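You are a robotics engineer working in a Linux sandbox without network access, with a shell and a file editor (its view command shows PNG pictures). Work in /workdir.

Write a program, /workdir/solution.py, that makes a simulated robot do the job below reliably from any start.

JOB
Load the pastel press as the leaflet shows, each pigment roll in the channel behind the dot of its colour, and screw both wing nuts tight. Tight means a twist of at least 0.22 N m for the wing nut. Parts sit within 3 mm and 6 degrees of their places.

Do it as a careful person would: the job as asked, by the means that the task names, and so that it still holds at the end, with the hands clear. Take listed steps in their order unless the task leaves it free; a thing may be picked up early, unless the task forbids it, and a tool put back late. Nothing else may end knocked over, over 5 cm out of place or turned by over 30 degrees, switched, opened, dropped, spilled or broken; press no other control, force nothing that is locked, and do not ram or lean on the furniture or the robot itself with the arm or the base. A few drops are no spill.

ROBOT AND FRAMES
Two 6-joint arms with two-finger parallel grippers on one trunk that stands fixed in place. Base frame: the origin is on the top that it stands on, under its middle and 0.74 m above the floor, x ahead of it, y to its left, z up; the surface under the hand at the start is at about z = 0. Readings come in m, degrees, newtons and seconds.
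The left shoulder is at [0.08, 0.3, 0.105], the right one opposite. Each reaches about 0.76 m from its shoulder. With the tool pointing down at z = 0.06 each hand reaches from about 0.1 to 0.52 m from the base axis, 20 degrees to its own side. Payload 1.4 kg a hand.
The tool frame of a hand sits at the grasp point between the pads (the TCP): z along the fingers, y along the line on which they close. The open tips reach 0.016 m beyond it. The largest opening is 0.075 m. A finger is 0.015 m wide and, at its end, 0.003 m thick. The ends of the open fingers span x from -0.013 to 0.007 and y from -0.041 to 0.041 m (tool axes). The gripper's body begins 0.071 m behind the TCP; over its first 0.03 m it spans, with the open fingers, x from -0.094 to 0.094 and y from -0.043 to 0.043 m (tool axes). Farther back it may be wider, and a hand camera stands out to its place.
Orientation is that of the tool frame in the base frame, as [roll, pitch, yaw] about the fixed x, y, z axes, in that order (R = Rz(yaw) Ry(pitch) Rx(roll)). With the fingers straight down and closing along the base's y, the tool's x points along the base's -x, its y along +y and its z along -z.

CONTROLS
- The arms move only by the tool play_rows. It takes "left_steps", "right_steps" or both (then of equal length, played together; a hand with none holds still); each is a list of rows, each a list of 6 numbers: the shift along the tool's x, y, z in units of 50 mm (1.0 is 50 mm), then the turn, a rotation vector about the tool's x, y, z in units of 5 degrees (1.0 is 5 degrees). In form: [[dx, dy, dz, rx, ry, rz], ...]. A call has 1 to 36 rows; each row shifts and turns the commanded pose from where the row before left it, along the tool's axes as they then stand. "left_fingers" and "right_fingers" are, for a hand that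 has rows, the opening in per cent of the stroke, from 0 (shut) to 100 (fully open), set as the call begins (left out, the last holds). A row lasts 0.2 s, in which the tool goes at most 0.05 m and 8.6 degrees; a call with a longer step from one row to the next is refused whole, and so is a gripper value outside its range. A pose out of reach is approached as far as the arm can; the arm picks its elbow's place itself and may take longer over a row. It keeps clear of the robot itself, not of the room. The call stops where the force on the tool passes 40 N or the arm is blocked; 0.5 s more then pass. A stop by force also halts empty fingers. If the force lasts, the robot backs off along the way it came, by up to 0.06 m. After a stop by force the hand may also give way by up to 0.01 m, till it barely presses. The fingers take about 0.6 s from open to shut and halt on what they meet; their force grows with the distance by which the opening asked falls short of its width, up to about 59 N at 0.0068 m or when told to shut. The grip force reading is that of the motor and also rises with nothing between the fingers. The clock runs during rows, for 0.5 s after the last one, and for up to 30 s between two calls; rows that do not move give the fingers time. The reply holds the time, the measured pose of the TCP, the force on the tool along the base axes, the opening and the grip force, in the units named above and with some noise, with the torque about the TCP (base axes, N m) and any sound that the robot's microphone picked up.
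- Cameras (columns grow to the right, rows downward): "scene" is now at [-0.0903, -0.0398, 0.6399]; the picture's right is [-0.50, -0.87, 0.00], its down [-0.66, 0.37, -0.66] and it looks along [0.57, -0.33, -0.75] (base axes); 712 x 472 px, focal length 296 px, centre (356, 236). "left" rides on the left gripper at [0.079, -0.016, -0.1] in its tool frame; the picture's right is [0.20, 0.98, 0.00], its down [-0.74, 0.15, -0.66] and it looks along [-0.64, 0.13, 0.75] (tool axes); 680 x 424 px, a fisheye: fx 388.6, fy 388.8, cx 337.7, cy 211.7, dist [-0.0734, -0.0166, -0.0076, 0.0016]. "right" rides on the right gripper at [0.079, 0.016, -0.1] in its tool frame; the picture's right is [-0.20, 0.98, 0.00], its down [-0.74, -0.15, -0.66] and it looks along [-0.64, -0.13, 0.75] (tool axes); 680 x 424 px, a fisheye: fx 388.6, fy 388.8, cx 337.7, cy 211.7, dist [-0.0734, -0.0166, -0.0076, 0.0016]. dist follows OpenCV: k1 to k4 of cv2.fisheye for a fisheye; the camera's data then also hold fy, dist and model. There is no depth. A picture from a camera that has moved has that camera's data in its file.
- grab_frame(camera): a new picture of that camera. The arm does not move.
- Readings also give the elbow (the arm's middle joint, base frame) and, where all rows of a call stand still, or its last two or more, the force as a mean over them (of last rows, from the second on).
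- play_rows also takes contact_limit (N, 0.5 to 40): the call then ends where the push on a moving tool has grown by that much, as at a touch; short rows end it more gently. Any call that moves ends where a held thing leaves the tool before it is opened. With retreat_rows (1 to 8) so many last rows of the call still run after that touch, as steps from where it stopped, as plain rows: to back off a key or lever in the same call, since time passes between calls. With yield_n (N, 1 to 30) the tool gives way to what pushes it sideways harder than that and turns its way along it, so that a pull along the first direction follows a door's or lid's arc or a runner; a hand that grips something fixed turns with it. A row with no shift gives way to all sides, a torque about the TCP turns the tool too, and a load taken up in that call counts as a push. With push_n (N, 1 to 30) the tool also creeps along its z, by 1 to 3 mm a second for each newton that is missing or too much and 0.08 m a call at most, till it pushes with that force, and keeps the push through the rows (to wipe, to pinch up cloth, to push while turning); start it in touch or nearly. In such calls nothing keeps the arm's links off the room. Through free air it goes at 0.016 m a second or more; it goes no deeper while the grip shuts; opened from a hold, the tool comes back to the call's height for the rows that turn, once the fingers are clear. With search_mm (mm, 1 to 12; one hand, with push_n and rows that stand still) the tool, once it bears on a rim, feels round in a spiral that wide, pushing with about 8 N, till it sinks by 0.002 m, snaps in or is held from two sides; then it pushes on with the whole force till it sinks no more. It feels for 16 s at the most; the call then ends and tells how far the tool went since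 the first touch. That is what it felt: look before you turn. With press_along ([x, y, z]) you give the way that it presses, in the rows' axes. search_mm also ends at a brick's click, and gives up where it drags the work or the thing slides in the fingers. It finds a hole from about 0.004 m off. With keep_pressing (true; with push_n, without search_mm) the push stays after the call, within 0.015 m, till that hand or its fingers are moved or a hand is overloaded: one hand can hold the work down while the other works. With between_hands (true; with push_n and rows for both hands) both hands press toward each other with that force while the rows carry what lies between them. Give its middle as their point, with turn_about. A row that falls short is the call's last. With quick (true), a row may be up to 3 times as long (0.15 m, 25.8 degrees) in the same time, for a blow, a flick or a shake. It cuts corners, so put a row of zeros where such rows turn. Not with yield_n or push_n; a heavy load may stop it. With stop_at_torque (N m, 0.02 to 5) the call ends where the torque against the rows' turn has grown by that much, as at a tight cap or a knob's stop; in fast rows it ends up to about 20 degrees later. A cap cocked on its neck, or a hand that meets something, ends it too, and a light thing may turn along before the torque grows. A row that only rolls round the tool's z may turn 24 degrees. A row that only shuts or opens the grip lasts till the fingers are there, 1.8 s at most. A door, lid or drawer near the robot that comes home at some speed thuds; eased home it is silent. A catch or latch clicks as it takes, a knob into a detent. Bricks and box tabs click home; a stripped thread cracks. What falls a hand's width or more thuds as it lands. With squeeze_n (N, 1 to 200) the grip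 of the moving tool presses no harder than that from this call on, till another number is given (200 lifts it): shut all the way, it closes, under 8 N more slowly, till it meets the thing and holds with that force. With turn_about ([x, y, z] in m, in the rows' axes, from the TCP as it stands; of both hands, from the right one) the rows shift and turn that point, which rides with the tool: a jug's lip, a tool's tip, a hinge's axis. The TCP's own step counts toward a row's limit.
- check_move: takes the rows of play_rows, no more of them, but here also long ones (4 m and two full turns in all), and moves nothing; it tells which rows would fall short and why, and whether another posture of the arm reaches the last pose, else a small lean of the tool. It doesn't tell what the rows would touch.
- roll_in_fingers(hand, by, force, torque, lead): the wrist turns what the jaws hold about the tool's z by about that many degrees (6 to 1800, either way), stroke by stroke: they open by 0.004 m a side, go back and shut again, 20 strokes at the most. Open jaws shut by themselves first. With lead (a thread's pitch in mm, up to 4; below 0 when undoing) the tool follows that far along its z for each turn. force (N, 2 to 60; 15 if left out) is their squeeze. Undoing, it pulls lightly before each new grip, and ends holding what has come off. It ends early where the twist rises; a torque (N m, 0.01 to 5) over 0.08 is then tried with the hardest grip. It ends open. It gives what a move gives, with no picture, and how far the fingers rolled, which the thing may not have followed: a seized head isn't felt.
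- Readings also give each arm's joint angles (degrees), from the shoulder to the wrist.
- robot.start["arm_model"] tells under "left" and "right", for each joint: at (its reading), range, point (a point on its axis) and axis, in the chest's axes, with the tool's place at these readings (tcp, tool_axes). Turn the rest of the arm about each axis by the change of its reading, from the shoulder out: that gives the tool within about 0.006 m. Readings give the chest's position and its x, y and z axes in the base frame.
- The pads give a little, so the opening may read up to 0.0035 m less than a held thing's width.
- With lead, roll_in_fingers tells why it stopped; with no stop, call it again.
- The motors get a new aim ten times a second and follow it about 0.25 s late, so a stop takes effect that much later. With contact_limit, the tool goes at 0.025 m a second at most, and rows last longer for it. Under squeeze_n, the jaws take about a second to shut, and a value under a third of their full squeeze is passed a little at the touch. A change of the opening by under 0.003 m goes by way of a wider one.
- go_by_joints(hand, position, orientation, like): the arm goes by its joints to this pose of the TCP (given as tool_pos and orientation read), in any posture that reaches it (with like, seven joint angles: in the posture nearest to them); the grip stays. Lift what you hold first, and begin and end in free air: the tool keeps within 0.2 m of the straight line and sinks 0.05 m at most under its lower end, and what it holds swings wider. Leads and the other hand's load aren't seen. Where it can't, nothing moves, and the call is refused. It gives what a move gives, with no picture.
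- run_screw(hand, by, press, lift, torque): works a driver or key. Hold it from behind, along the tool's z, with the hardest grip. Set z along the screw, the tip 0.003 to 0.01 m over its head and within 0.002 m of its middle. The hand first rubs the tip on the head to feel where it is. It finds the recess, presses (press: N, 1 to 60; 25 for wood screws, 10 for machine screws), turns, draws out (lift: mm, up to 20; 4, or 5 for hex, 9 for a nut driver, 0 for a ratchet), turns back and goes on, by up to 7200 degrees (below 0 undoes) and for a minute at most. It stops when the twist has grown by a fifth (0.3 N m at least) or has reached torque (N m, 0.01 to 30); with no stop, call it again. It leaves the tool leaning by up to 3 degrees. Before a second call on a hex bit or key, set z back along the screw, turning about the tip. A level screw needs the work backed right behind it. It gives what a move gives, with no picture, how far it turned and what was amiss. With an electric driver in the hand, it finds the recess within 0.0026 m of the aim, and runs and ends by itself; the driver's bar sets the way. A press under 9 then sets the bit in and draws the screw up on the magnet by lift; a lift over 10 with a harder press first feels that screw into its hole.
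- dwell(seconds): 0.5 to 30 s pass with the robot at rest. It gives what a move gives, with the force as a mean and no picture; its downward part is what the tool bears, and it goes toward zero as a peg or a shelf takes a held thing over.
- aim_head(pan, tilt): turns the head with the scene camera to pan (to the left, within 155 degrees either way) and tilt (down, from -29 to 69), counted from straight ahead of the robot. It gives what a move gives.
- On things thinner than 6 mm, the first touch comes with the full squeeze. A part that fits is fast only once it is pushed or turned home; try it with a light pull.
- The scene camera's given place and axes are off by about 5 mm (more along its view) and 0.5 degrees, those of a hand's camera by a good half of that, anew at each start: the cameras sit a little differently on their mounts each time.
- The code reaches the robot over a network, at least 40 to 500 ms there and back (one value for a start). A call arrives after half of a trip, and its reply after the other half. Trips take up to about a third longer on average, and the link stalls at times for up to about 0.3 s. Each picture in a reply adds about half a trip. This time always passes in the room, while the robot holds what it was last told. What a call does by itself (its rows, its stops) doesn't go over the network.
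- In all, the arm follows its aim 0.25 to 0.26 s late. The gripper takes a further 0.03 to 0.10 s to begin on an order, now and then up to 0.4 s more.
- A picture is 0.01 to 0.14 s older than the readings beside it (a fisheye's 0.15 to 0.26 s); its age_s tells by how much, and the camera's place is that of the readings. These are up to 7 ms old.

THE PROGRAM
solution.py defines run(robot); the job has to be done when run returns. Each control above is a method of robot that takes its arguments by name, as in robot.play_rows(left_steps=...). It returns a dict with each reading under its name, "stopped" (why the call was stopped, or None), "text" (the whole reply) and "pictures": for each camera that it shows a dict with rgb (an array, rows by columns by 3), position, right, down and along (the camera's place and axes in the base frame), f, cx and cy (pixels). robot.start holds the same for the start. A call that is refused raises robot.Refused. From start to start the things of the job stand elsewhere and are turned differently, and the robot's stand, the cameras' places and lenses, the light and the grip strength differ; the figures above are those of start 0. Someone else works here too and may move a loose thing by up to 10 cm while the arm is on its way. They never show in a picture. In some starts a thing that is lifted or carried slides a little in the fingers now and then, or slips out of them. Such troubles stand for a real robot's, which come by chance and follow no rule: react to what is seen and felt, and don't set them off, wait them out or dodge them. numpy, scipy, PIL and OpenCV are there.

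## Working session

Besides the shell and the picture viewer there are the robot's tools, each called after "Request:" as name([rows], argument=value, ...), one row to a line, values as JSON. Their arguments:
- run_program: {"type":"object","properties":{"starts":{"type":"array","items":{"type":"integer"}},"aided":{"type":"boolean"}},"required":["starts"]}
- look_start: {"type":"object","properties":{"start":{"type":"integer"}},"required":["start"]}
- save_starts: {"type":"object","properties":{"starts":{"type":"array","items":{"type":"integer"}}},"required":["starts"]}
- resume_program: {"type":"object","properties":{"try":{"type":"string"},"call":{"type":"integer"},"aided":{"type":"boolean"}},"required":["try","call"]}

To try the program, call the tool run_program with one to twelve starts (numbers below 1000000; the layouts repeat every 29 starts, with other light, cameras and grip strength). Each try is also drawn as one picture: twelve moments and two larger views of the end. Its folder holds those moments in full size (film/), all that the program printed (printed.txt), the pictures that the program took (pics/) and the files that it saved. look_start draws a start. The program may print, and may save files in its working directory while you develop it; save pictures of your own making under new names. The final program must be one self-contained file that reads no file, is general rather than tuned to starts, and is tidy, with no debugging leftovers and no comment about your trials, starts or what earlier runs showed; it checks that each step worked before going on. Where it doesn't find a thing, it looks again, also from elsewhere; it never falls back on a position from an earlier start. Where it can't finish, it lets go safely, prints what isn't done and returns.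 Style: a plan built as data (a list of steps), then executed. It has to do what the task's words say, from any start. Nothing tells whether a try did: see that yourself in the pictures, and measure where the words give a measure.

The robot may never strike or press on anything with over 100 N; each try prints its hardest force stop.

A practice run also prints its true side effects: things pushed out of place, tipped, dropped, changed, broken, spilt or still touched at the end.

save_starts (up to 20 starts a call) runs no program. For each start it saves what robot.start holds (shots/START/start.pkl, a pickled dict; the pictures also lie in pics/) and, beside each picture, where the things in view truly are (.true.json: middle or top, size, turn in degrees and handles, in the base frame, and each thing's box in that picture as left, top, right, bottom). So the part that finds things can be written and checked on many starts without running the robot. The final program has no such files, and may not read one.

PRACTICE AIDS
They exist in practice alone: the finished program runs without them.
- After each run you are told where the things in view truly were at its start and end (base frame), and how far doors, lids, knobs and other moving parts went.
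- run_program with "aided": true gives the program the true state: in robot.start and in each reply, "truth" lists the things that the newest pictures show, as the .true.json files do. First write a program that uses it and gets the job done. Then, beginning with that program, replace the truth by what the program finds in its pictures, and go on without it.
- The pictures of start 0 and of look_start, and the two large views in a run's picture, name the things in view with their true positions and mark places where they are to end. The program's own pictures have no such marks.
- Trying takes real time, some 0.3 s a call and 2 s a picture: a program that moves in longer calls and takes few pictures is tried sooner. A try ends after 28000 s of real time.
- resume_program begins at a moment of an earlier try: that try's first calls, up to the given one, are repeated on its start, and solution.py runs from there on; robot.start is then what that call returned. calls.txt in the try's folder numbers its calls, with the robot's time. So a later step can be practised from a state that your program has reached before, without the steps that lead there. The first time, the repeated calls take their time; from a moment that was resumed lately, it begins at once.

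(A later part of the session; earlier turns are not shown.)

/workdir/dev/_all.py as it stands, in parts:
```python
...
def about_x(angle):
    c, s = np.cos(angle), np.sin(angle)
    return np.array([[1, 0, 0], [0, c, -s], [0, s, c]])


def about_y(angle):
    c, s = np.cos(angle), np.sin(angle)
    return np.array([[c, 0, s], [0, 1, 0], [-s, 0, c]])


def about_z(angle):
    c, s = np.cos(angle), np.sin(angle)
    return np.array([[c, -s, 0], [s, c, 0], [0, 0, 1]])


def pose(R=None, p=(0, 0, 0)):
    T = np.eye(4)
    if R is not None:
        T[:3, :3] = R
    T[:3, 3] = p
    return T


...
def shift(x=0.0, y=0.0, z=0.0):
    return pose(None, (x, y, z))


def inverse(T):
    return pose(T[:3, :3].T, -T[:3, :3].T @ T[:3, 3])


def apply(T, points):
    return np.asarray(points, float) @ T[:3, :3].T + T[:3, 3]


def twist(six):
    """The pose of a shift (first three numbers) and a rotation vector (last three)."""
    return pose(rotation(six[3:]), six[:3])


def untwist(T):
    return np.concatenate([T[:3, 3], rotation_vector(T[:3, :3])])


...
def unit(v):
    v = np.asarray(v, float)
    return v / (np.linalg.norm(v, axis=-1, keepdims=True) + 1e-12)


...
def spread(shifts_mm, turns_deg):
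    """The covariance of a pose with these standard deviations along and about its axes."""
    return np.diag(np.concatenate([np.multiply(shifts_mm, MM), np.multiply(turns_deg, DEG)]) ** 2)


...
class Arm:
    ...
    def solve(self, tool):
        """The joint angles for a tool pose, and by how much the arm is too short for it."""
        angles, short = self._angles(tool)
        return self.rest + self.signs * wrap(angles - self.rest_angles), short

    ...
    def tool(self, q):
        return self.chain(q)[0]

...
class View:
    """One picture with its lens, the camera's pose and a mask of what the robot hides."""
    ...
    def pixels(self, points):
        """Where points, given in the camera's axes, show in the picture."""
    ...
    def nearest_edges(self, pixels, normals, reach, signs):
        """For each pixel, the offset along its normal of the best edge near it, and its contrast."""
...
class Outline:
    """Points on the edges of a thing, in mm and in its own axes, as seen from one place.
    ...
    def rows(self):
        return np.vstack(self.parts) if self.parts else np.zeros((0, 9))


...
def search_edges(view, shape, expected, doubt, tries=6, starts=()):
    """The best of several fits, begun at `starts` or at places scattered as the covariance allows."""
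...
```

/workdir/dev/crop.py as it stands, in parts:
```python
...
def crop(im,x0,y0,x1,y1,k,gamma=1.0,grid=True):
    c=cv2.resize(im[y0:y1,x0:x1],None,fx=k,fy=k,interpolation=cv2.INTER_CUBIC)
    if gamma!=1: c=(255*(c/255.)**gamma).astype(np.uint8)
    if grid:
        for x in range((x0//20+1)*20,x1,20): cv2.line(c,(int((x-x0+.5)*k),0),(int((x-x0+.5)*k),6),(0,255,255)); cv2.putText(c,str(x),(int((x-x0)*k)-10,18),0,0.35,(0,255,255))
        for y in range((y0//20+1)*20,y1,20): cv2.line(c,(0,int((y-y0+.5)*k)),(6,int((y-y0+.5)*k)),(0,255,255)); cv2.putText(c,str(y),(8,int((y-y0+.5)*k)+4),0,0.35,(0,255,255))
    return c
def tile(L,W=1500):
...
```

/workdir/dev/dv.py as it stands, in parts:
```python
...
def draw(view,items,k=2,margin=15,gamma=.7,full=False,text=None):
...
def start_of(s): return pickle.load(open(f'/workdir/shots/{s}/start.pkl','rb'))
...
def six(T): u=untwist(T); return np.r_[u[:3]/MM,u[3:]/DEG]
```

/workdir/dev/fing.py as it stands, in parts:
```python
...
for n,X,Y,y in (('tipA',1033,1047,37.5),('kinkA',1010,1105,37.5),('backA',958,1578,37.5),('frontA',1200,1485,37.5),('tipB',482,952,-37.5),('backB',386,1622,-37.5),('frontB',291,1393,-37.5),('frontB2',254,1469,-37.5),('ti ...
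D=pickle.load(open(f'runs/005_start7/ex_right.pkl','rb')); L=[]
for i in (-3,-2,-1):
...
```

View /workdir/v/a.png

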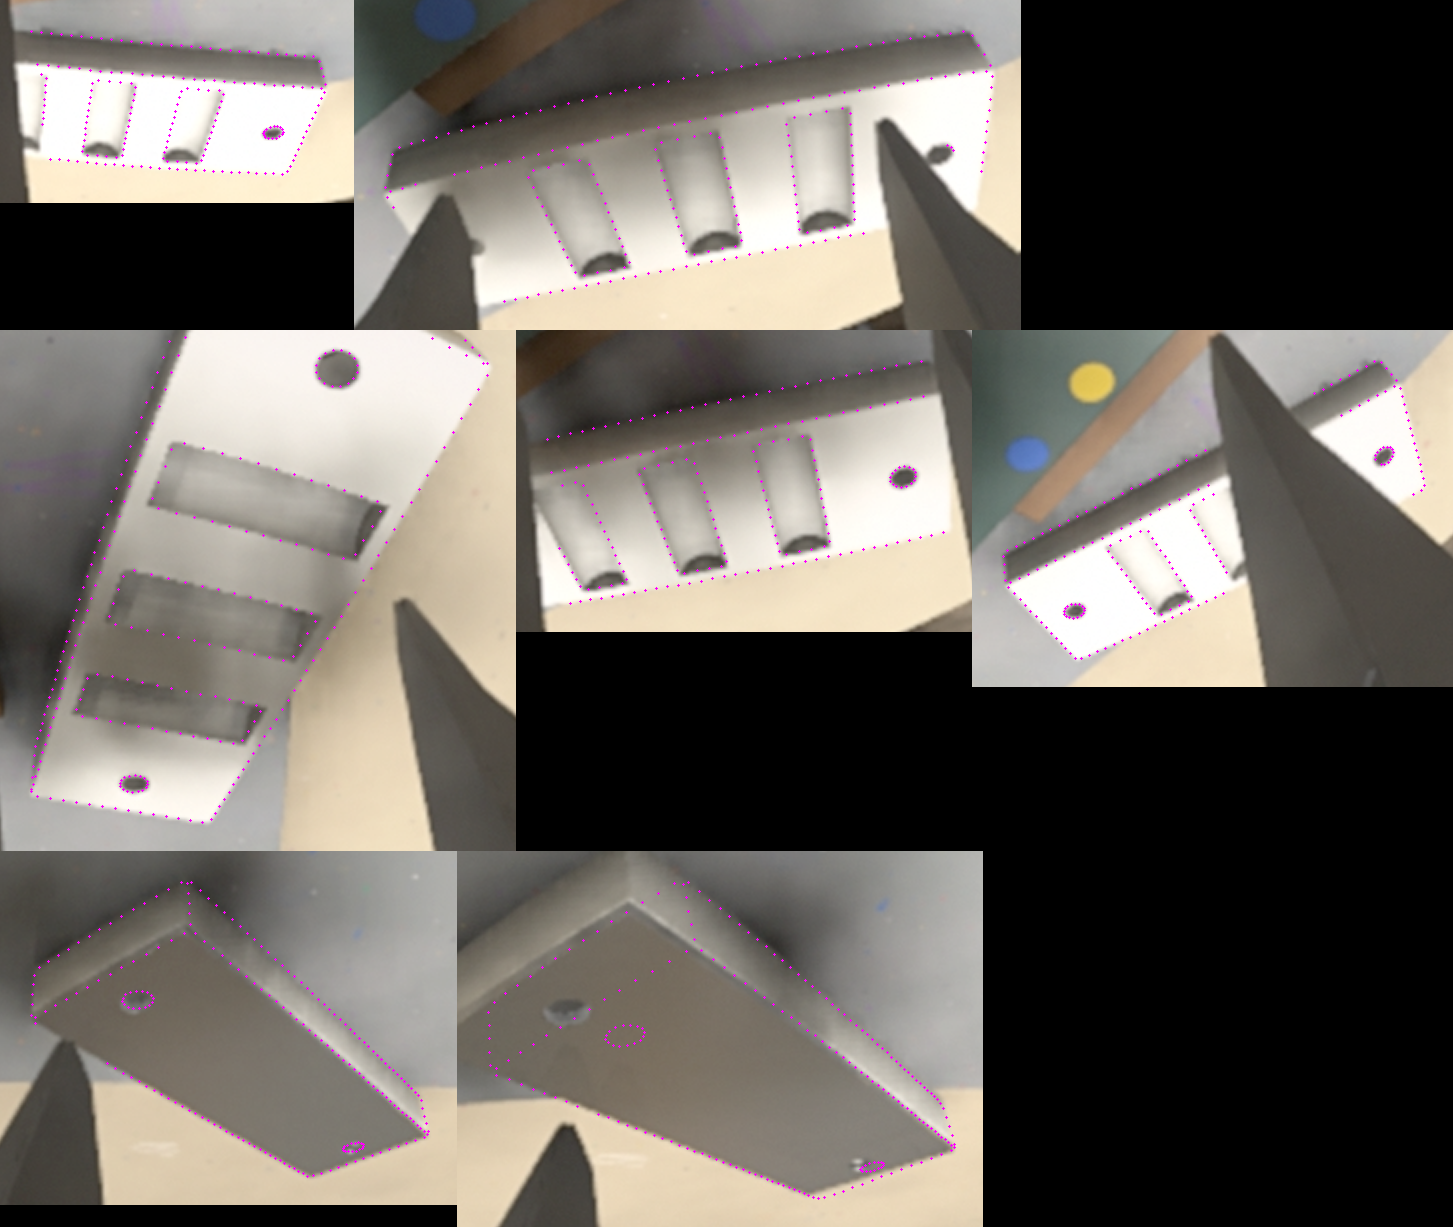

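```bash
cd /workdir; cat > /tmp/a.py <<'E'
import sys,time; sys.path.insert(0,'/workdir/dev')
from sh import *
L=[]
for f in ['runs/005_start7/pics/021_right.png','runs/005_start7/pics/042_right.png']:
    L.append(crop(cv2.imread(f),80,110,640,424,2.6,.5))
cv2.imwrite('v/a.png',tile(L,1500))
E
python3 /tmp/a.py
```

```text
(no output)
```

View /workdir/v/a.png

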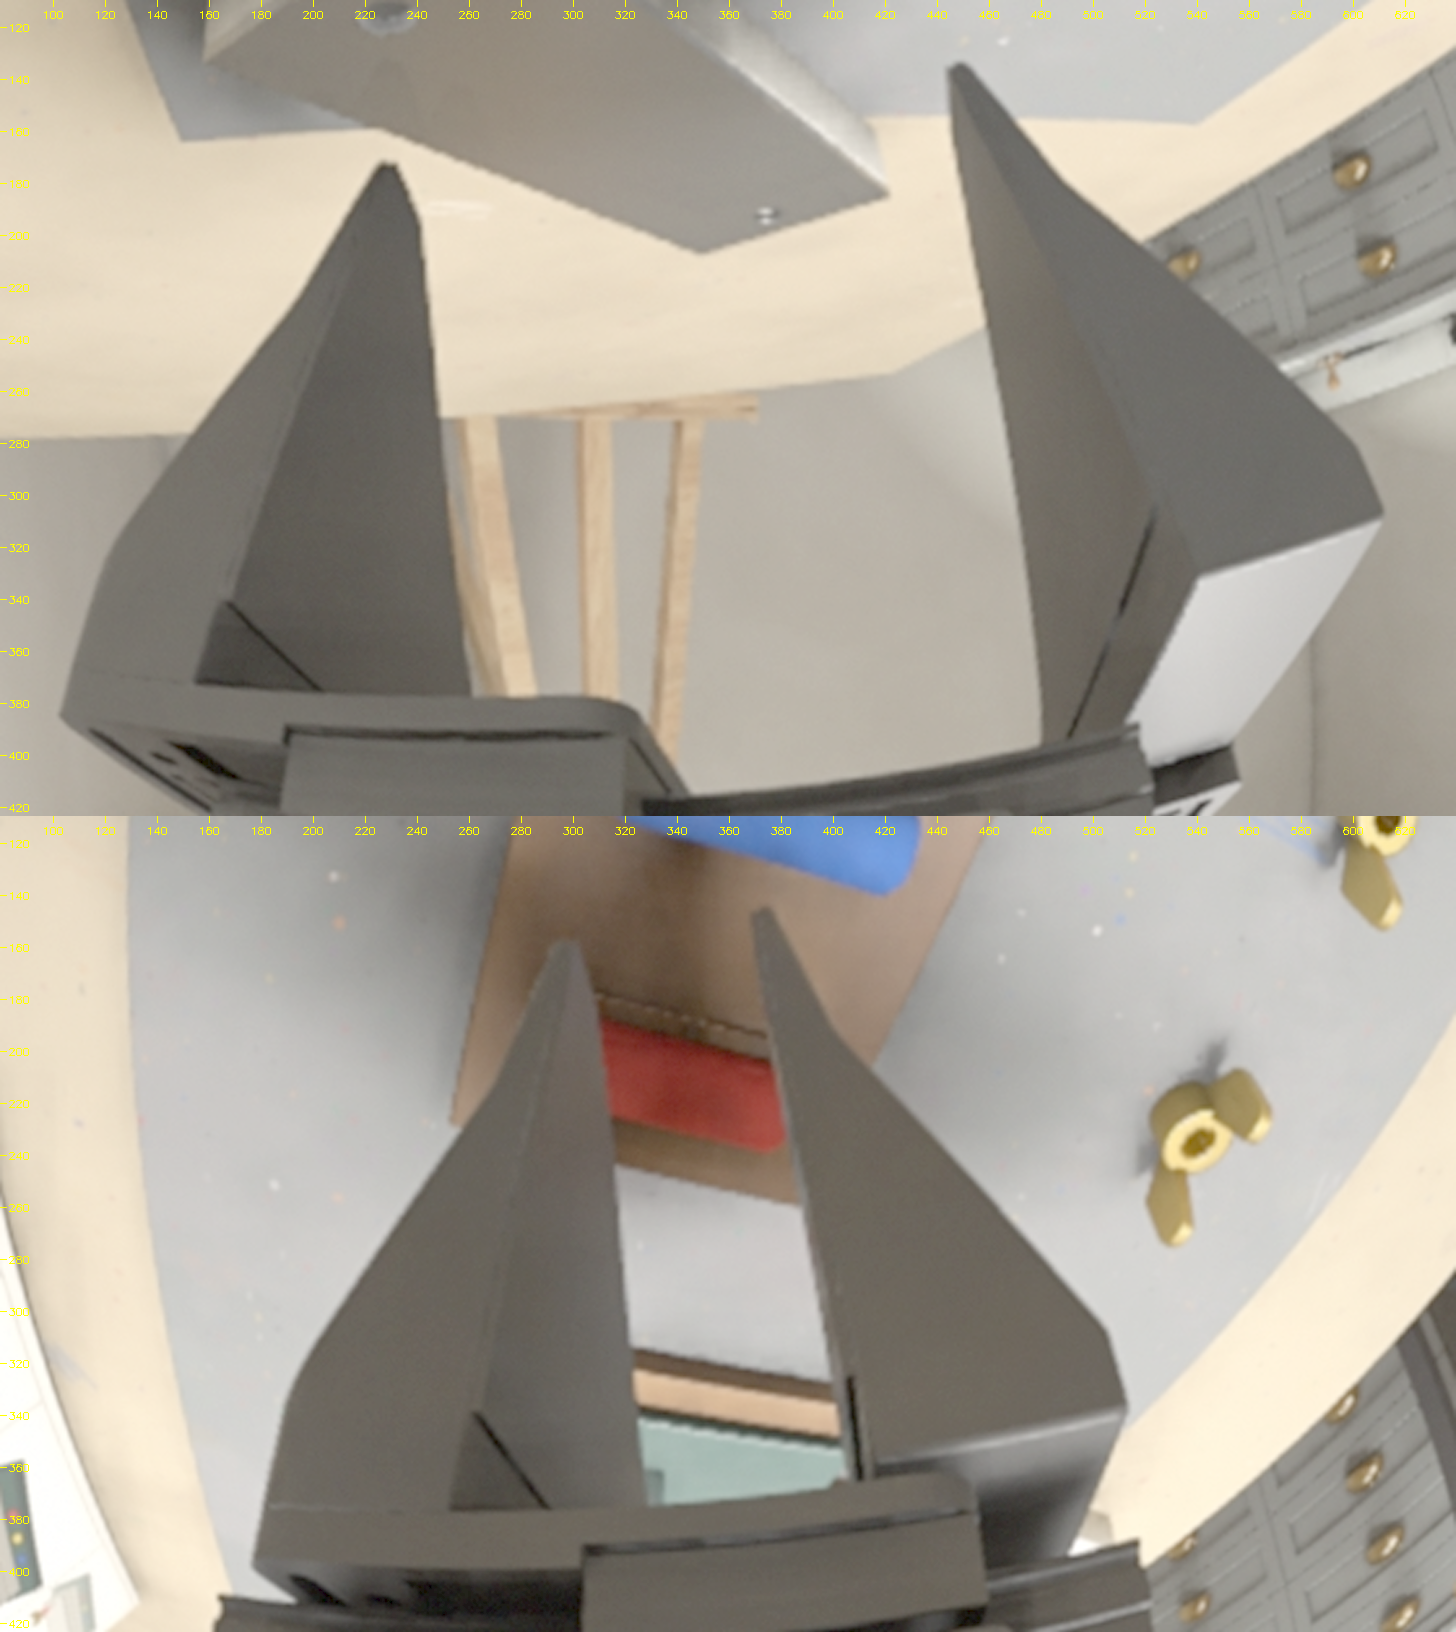

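```bash
cd /workdir; cat > dev/fing3.py <<'E'
from sh import *
from scipy.sparse import lil_matrix
V0=np.array([(8.3,2,9.5),(7.4,-.3,10.6),(-1.6,-1,8.5),(8.3,6.7,-16.5),(4,22,-47),(-38.8,1.4,-31.5)])+(4.2,0,-1.4)
def fingers(V,opening):
    def shape(eye):
        o=Outline()
        for s in (1,-1):
            to,ti,ki,ko,sh,bk=(V+(0,opening/2,0))*(1,s,1)
            E=[(ko,sh,9),(to,ko,7),(ti,to,2)]+([(ki,ti,3),(bk,ki,12)] if s*eye[1]<opening/2-3 else [])
            for a,b,n in E:
                t=(np.arange(n)+.5)[:,None]/n
                o.add(a+t*(b-a),(b-a)*s,inside=(SG,0,0))
        return o
    return shape
SG=-1
def hv(p,T):
    v=View(p); v.pose=inverse(T)@v.read_pose; return v
def tool_of(st,h):
    r,p,y=np.array(st[h+'_orientation'])*DEG
    return pose(about_z(y)@about_y(p)@about_x(r),st[h+'_tool_pos'])
if __name__=='__main__':
    items=[]
    for s in range(29):
        st=start_of(s)
        for h in ('left','right'):
            v=hv(st['pictures'][h],tool_of(st,h)); items.append([v,h,s])
    for h in ('left','right'):
        M=np.array([six(v.pose) for v,hh,s in items if hh==h]); print(h,M.mean(0),M.std(0))
    ims=[];out=[]
    for v,h,s in items:
        sh=fingers(V0,75.)
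        f=search_edges(v,sh,np.eye(4),spread([3,3,3],[.4,.4,.4]),tries=25)
        out.append((v,h,s,f)); print(h,s,round(f.share,2),six(f.place))
        ims.append(draw(v,[(sh,f.place)],k=1,gamma=.6,text=f'{h}{s} {f.share:.2f}'))
    cv2.imwrite('v/a.png',tile(ims[:20],1900))
    pickle.dump([(h,s,f.place,f.share) for v,h,s,f in out],open('dev/fing3.pkl','wb'))
E
python3 dev/fing3.py
```

```text
left [  78.78  -16.13 -101.07  -34.36  -27.98   74.69] [0.5  0.48 0.24 0.07 0.08 0.06]
right [ 78.77  16.58 -99.37 -29.52 -36.26  96.81] [0.96 0.91 0.15 0.08 0.08 0.05]
left 0 0.26 [-5.28  1.26 -0.1   0.2  -0.1  -0.1 ]
right 0 0.08 [-1.73  2.39 -3.25  0.15  0.03 -0.12]
left 1 0.2 [-0.23 -0.87 -1.14  0.01 -0.05 -0.03]
right 1 0.18 [-2.73  1.04  1.37  0.04  0.01 -0.08]
left 2 0.11 [ 0.03 -1.4   0.77  0.05 -0.06  0.02]
right 2 0.23 [-4.33  0.92  2.62 -0.06  0.05 -0.07]
left 3 0.22 [-1.25 -0.78 -2.16 -0.02 -0.04  0.07]
right 3 0.35 [-2.04  0.58  3.82  0.09 -0.08 -0.06]
left 4 0.11 [-0.29 -3.37 -0.84  0.14 -0.03 -0.11]
right 4 0.07 [ 0.05  0.56  0.34 -0.01 -0.01  0.01]
left 5 0.12 [ 0.55 -1.83  0.49  0.03 -0.03 -0.02]
right 5 0.13 [-1.    4.26  0.68  0.01  0.01 -0.04]
left 6 0.17 [-0.83 -1.    0.44  0.01 -0.08 -0.  ]
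right 6 0.27 [-5.    1.39  3.21 -0.08 -0.06  0.04]
left 7 0.18 [-0.16 -0.87 -1.51  0.13 -0.08 -0.1 ]
right 7 0.13 [ 0.3   2.33  0.69 -0.02  0.    0.  ]
left 8 0.24 [-0.94 -2.81  5.25  0.05 -0.08  0.  ]
right 8 0.15 [-1.86  3.01  1.69 -0.01  0.07 -0.04]
left 9 0.29 [-4.84  0.03  3.45 -0.06 -0.09  0.03]
right 9 0.12 [-1.08 -0.13  1.79 -0.03 -0.01  0.01]
left 10 0.2 [-0.73 -1.53  1.32 -0.05  0.09  0.11]
right 10 0.15 [-0.03 -0.77 -2.07  0.03  0.01 -0.02]
left 11 0.27 [-2.67  2.55  0.86 -0.06  0.02  0.05]
right 11 0.1 [ 2.06 -0.01  0.74 -0.01 -0.03  0.01]
left 12 0.19 [-3.54 -0.97 -2.97  0.12 -0.06 -0.07]
right 12 0.12 [-0.84  0.51  1.66  0.23  0.06 -0.12]
left 13 0.09 [ 1.2  -2.18 -0.6   0.06 -0.09 -0.04]
right 13 0.11 [-1.36 -0.35 -1.33 -0.03  0.01  0.03]
left 14 0.14 [ 2.82 -4.06  1.4   0.07 -0.12 -0.06]
right 14 0.11 [-1.41  2.27  0.28  0.02  0.01 -0.04]
left 15 0.16 [ 1.45 -2.33  1.33  0.09 -0.05 -0.04]
right 15 0.31 [-3.76 -1.84  4.42 -0.03 -0.03  0.01]
left 16 0.18 [-3.23 -2.75 -1.23  0.05 -0.06 -0.01]
right 16 0.16 [-1.57  1.78 -1.42 -0.09 -0.01  0.08]
left 17 0.12 [ 0.86 -3.15 -1.23  0.05 -0.05 -0.05]
right 17 0.23 [-3.04  2.52  4.75 -0.    0.04 -0.06]
left 18 0.12 [-0.95  1.77  0.41  0.   -0.09  0.01]
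right 18 0.29 [-4.17  0.51  2.28 -0.08 -0.02 -0.02]
left 19 0.18 [-2.06  5.15  0.42 -0.07 -0.05 -0.01]
right 19 0.34 [-5.9  -0.44  4.85 -0.19 -0.01  0.05]
left 20 0.16 [-2.56  0.63 -0.76 -0.04 -0.06  0.1 ]
right 20 0.21 [-2.3  -1.24  2.22  0.07  0.05 -0.06]
left 21 0.17 [-0.14  0.8   3.12  0.06 -0.    0.03]
right 21 0.24 [-5.46  2.62  4.75 -0.03  0.07 -0.07]
left 22 0.17 [ 0.12 -2.8   0.97  0.16 -0.11 -0.1 ]
right 22 0.15 [-2.88  1.05 -0.36 -0.17 -0.01  0.04]
left 23 0.16 [ 0.71 -4.71  2.43  0.21 -0.05 -0.08]
right 23 0.2 [-2.81  4.52  1.68  0.04  0.04 -0.08]
left 24 0.16 [ 0.96 -0.7  -0.96 -0.01 -0.04  0.01]
right 24 0.21 [-1.74  0.78 -2.62  0.04 -0.01 -0.03]
left 25 0.14 [ 0.63  0.91  1.63 -0.12 -0.02  0.07]
right 25 0.08 [ 1.56  1.86 -2.76 -0.06 -0.02  0.08]
left 26 0.26 [-4.98 -1.67  3.16 -0.   -0.02  0.07]
right 26 0.34 [-3.53 -1.36  2.35 -0.09 -0.06  0.03]
left 27 0.13 [ 0.4  -0.27  1.37  0.04 -0.05 -0.02]
right 27 0.32 [-2.43  1.06  3.89  0.03 -0.05 -0.04]
left 28 0.18 [ 1.59 -2.02  4.09  0.   -0.01  0.07]
right 28 0.27 [ 3.9   1.88 -3.95  0.01 -0.06  0.08]
```

View /workdir/v/a.png

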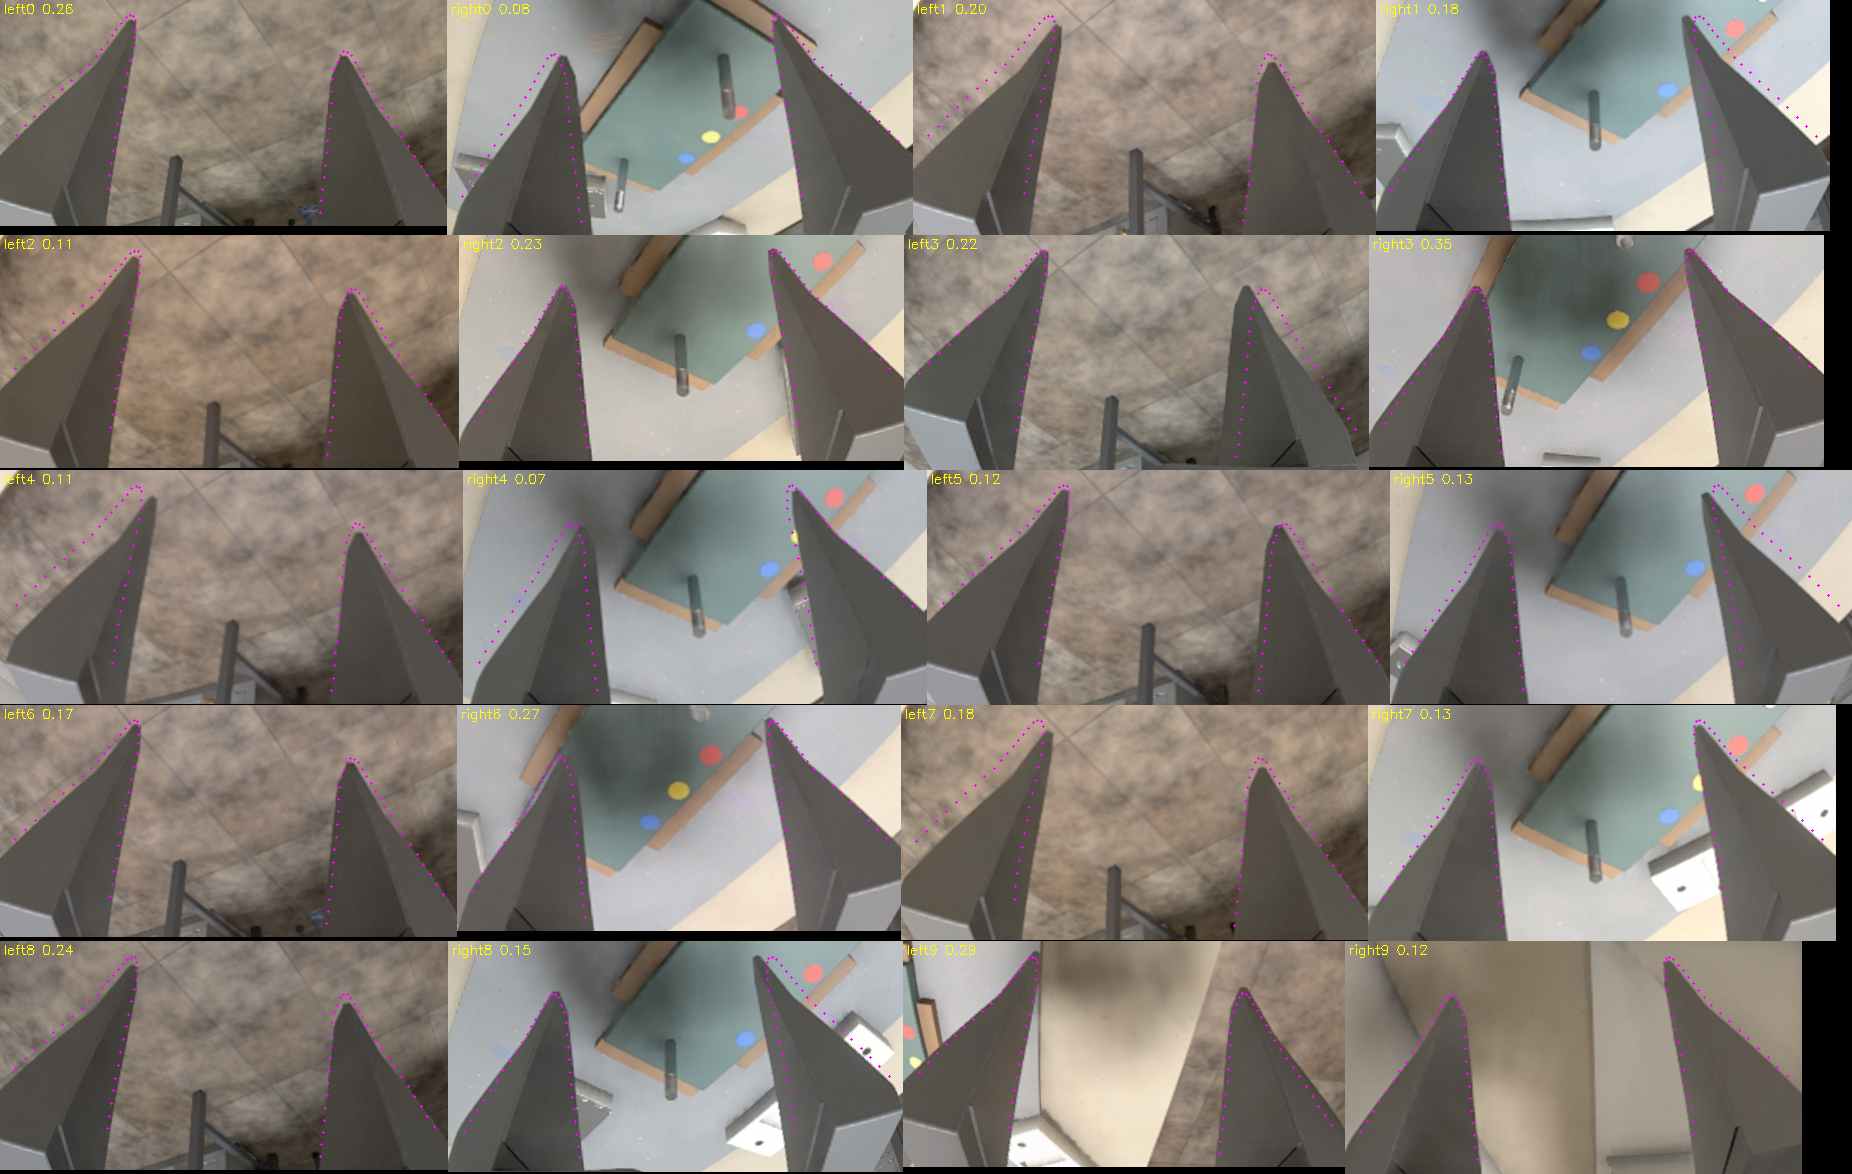

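```bash
cd /workdir; sed -i 's/^SG=-1/SG=1/' dev/fing3.py; python3 dev/fing3.py | awk 'NR<24'; cat > /tmp/a.py <<'E'
import sys,time; sys.path.insert(0,'/workdir/dev')
from fing3 import *
for s in range(0,29,3):
    st=start_of(s); h='right'
    A=Arm(st,h); q=np.array(st[h+'_joint angles'])[Arm.JOINTS]*DEG
    v=View(st['pictures'][h]); T=tool_of(st,h)
    print(s,six(inverse(T)@v.pose),six(inverse(A.tool(q))@T),six(inverse(A.rest_tool)@T), np.degrees(q-A.rest))
E
python3 /tmp/a.py
```

```text
left [  78.78  -16.13 -101.07  -34.36  -27.98   74.69] [0.5  0.48 0.24 0.07 0.08 0.06]
right [ 78.77  16.58 -99.37 -29.52 -36.26  96.81] [0.96 0.91 0.15 0.08 0.08 0.05]
left 0 0.54 [-7.51  1.57  0.82 -0.   -0.32 -0.24]
right 0 0.59 [-6.78  3.34  4.09 -0.01 -0.15  0.08]
left 1 0.5 [-4.43  1.81  0.89 -0.16 -0.23 -0.13]
right 1 0.57 [-7.3  -1.87 10.71 -0.02 -0.18  0.04]
left 2 0.52 [-2.81 -1.45  2.73  0.26 -0.2  -0.35]
right 2 0.6 [-5.79  0.63  7.09  0.01 -0.11  0.19]
left 3 0.37 [-2.84 -0.44  1.59 -0.06 -0.28 -0.12]
right 3 0.59 [-2.8   0.35  8.54 -0.09  0.04  0.26]
left 4 0.59 [-7.57  1.34  5.5   0.02 -0.17 -0.11]
right 4 0.63 [-4.47  3.02  5.82 -0.08 -0.04  0.28]
left 5 0.5 [-2.82 -2.11  4.2   0.25 -0.33 -0.37]
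right 5 0.63 [-7.87  1.42  9.02  0.08 -0.12  0.14]
left 6 0.59 [-3.81 -0.74  3.96  0.06 -0.09 -0.26]
right 6 0.62 [-8.21  1.53 11.52 -0.12 -0.09  0.21]
left 7 0.54 [-5.37  2.37  1.39  0.05 -0.29 -0.27]
right 7 0.58 [-2.25  2.22  3.31 -0.19 -0.1   0.33]
left 8 0.51 [-2.8  -1.91  3.21  0.01 -0.2  -0.14]
right 8 0.51 [-6.65 -0.1  11.7   0.29 -0.3  -0.17]
left 9 0.58 [-5.09  0.77  9.59  0.01  0.14  0.25]
right 9 0.56 [-3.44 -0.52  5.3  -0.05 -0.07  0.19]
left 10 0.53 [-10.37  -2.99   7.32   0.07  -0.22  -0.1 ]
0 [ 79.58  17.63 -99.39 -29.52 -36.34  96.82] [-0.09  0.45  0.11 -0.01  0.01 -0.01] [ 0.    0.1  -0.1  -0.   -0.02  0.  ] [-0.05 -0.05  0.02  0.    0.01 -0.04]
3 [ 77.55  16.64 -99.31 -29.62 -36.33  96.77] [-0.02 -0.   -0.01  0.01  0.01 -0.01] [ 0.1  -0.1   0.   -0.02  0.03  0.01] [-0.03 -0.01  0.02  0.01 -0.03 -0.01]
6 [ 79.88  16.06 -99.26 -29.51 -36.3   96.81] [ 0.02 -0.2  -0.16 -0.01 -0.    0.1 ] [-0.1  -0.1  -0.1   0.03 -0.    0.03] [ 0.04  0.03 -0.03  0.    0.04 -0.03]
9 [ 78.68  17.62 -99.39 -29.61 -36.27  96.87] [-0.02  0.54  0.06 -0.    0.1  -0.01] [-0.1   0.1  -0.    0.04  0.05 -0.  ] [-0.05 -0.03  0.02 -0.04  0.04 -0.04]
12 [ 80.18  15.7  -99.07 -29.49 -36.26  96.9 ] [-0.36  0.25 -0.07  0.09 -0.    0.  ] [-0.2   0.3  -0.    0.04  0.05 -0.04] [-0.01  0.01  0.01  0.03 -0.05 -0.05]
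15 [ 79.28  15.43 -99.6  -29.5  -36.45  96.78] [-0.49  0.16 -0.07 -0.01 -0.01 -0.01] [-0.3  -0.1  -0.01  0.01  0.02 -0.01] [-0.03 -0.02  0.05  0.    0.02 -0.03]
18 [ 79.12  17.34 -99.32 -29.52 -36.25  96.86] [-0.49  0.31  0.23 -0.01 -0.   -0.  ] [-0.2   0.1   0.2  -0.02  0.05  0.04] [-0.04 -0.02  0.03  0.04 -0.01  0.  ]
21 [ 77.8   17.84 -99.21 -29.51 -36.28  96.83] [ 0.34 -0.05  0.21 -0.01  0.09  0.11] [ 0.2   0.2  -0.09 -0.02  0.03  0.05] [ 0.04 -0.03 -0.04  0.   -0.01 -0.02]
24 [ 78.5   15.44 -99.35 -29.45 -36.21  96.82] [ 0.02 -0.31 -0.08  0.07 -0.05  0.  ] [-0.   -0.1  -0.    0.04 -0.03  0.  ] [ 0.03  0.02  0.    0.01 -0.02  0.03]
27 [ 80.12  15.75 -99.33 -29.55 -36.3   96.8 ] [-0.13  0.03 -0.28  0.   -0.01 -0.  ] [-0.2  -0.1   0.1   0.    0.03  0.01] [-0.02  0.05  0.02 -0.03  0.   -0.01]
```

View /workdir/v/a.png

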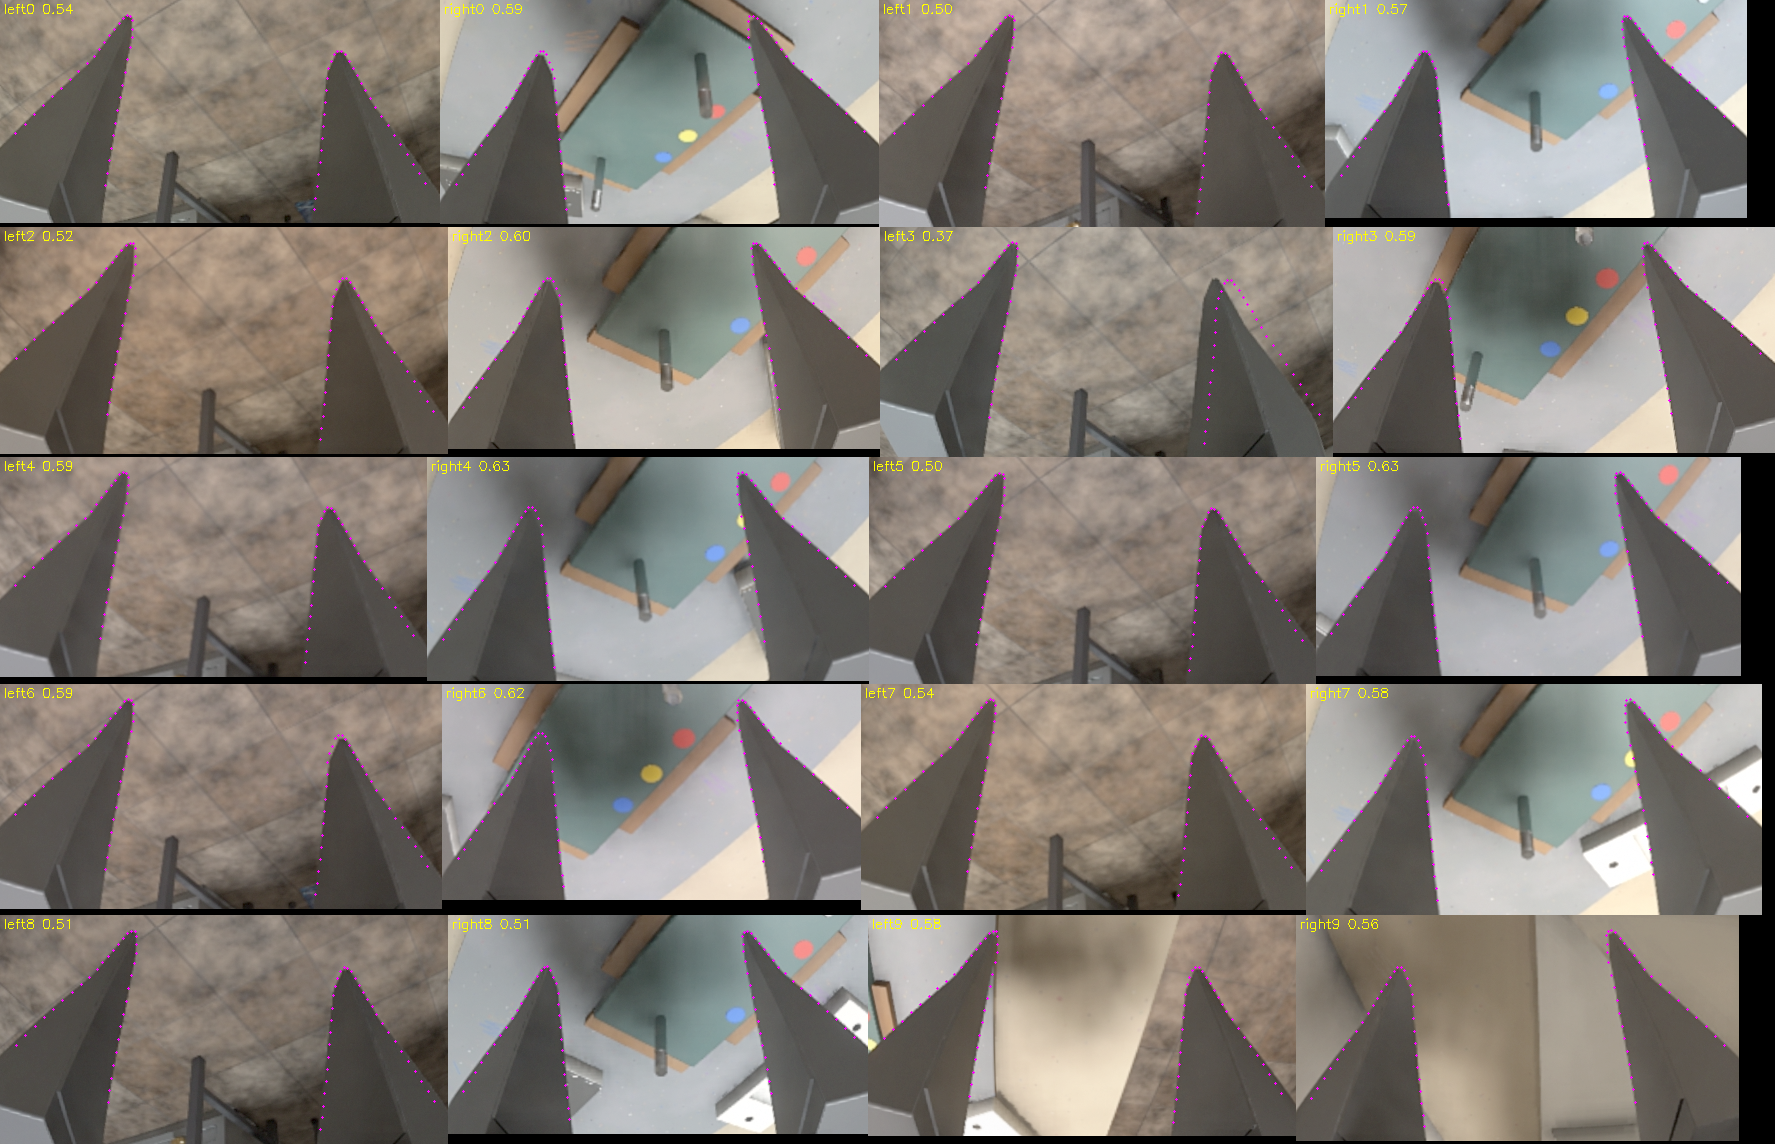

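```bash
cd /workdir; cat > dev/fing4.py <<'E'
from fing3 import *
prev=pickle.load(open('dev/fing3.pkl','rb'))
def fingers2(V,opening):
    def shape(eye):
        o=Outline()
        for s in (1,-1):
            near=s*eye[1]>0
            to,ti,ki,ko,sh,bk,sh2=(V+(0,opening/2,0))*(1,s,1)
            E=[(ko,sh if near else sh2,9),(to,ko,7),(ti,to,2)]+([(ki,ti,3),(bk,ki,12)] if s*eye[1]<opening/2-8 else [])
            for a,b,n in E:
                t=(np.arange(n)+.5)[:,None]/n
                o.add(a+t*(b-a),(b-a)*s,inside=(1,0,0))
        return o
    return shape
V=np.vstack([V0,V0[4]])+(-5,0,5.5)
items=[]
for h,s,T,share in prev:
    if share<.45: continue
    st=start_of(s); items.append([h,s,[(hv(st['pictures'][h],tool_of(st,h)),75.)],untwist(T@shift(5*MM,0,-5.5*MM))])
D=pickle.load(open('runs/005_start7/ex_right.pkl','rb'))
it7=[i for i in items if i[:2]==['right',7]][0]
M=np.array([six(inverse(p['T'])@View(p).pose) for p in D['pics'] if p['cam']=='right']); print(M.mean(0),M.std(0), six(it7[2][0][0].pose))
for p in D['pics'][-3:]+D['pics'][6:8]:
    v=View(p); v.pose=it7[2][0][0].pose; it7[2].append((v,min(75,p['opening']/MM)))
sc=np.r_[MM,MM,MM,DEG,DEG,DEG]
for it in range(5):
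    obs=[]
    for j,(h,s,vs,x) in enumerate(items):
        for v,op in vs:
            eye=v.pose[:3,3]/MM; rows=fingers2(V,op)(eye).rows(); rel=inverse(v.pose)@twist(x)
            px=v.pixels(apply(rel,rows[:,:3])); al=unit(v.pixels(apply(rel,rows[:,:3]+.2*MM*rows[:,3:6]))-px); n=al[:,::-1]*(1,-1)
            off,c=v.nearest_edges(px,n,5 if it<2 else 2,rows[:,6:]); obs.append((j,v,op,eye,px+off[:,None]*n,n,np.clip(c/.15,0,1)*(1 if len(vs)==1 else 2)))
    for _ in range(2):
        N=V.size+6*len(items); H=np.zeros((N,N)); g=np.zeros(N); R=[]
        for j,v,op,eye,q,n,w in obs:
            def f(d):
                P=fingers2(V+d[:V.size].reshape(-1,3),op)(eye).rows()[:,:3]
                return ((v.pixels(apply(inverse(v.pose)@twist(items[j][3]+d[V.size:]*sc),P))-q)*n).sum(1)
            z=np.zeros(V.size+6); r=f(z); J=np.stack([(f(z+1e-3*e)-r)/1e-3 for e in np.eye(len(z))],1)
            W=w/(1+(r/.6)**2); idx=np.r_[np.arange(V.size),V.size+6*j+np.arange(6)]
            H[np.ix_(idx,idx)]+=J.T@(J*W[:,None]); g[idx]+=J.T@(W*r); R+=list(r)
        pr=np.r_[np.zeros(V.size),np.tile(1/np.r_[3,3,3,.3,.3,.3]**2,len(items))]; x=np.r_[np.zeros(V.size),np.concatenate([i[3]/sc for i in items])]
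        d=-np.linalg.solve(H+np.diag(pr)+np.diag(np.r_[np.ones(V.size)*.5,np.zeros(N-V.size)]),g+pr*x)
        V=V+d[:V.size].reshape(-1,3)
        for j,i in enumerate(items): i[3]=i[3]+d[V.size+6*j:][:6]*sc
    print(np.median(np.abs(R)))
print(V)
for h in ('left','right'):
    X=np.array([i[3]/sc for i in items if i[0]==h]); print(h,X.mean(0),X.std(0))
    Rc=items[[i[0] for i in items].index(h)][2][0][0].pose[:3,:3]; print('  cam axes',(X[:,:3]@Rc).mean(0),(X[:,:3]@Rc).std(0))
print(it7[3]/sc)
cv2.imwrite('v/a.png',tile([draw(v,[(fingers2(V,op),twist(it7[3]))],k=2,gamma=.6) for v,op in it7[2]],1900))
E
python3 dev/fing4.py
```

```text
[ 77.81  17.3  -99.29 -29.57 -36.16  96.84] [0.53 0.65 0.19 0.07 0.05 0.04] [ 77.49  17.16 -99.56 -29.57 -36.17  96.85]
0.23974652115543227
0.14935578469293434
0.13735649049049684
0.13506498101254835
0.13518539459600892
[[  6.39   2.69  15.47]
 [  5.38   0.23  15.67]
 [ -6.14  -0.18  14.19]
 [  6.48   7.51 -12.1 ]
 [  6.26  21.06 -44.12]
 [-41.87   1.65 -25.87]
 [  6.54  20.76 -44.14]]
left [ 0.09  0.23 -0.78  0.08  0.02 -0.02] [2.5  2.39 2.75 0.14 0.09 0.09]
  cam axes [ 0.24  0.48 -0.61] [2.24 2.03 3.23]
right [-0.1   0.01  0.77  0.07 -0.02 -0.01] [1.86 1.75 2.67 0.16 0.09 0.13]
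  cam axes [ 0.03 -0.44  0.64] [1.73 1.53 2.88]
[ 3.22  1.96 -3.88 -0.07 -0.04  0.17]
```

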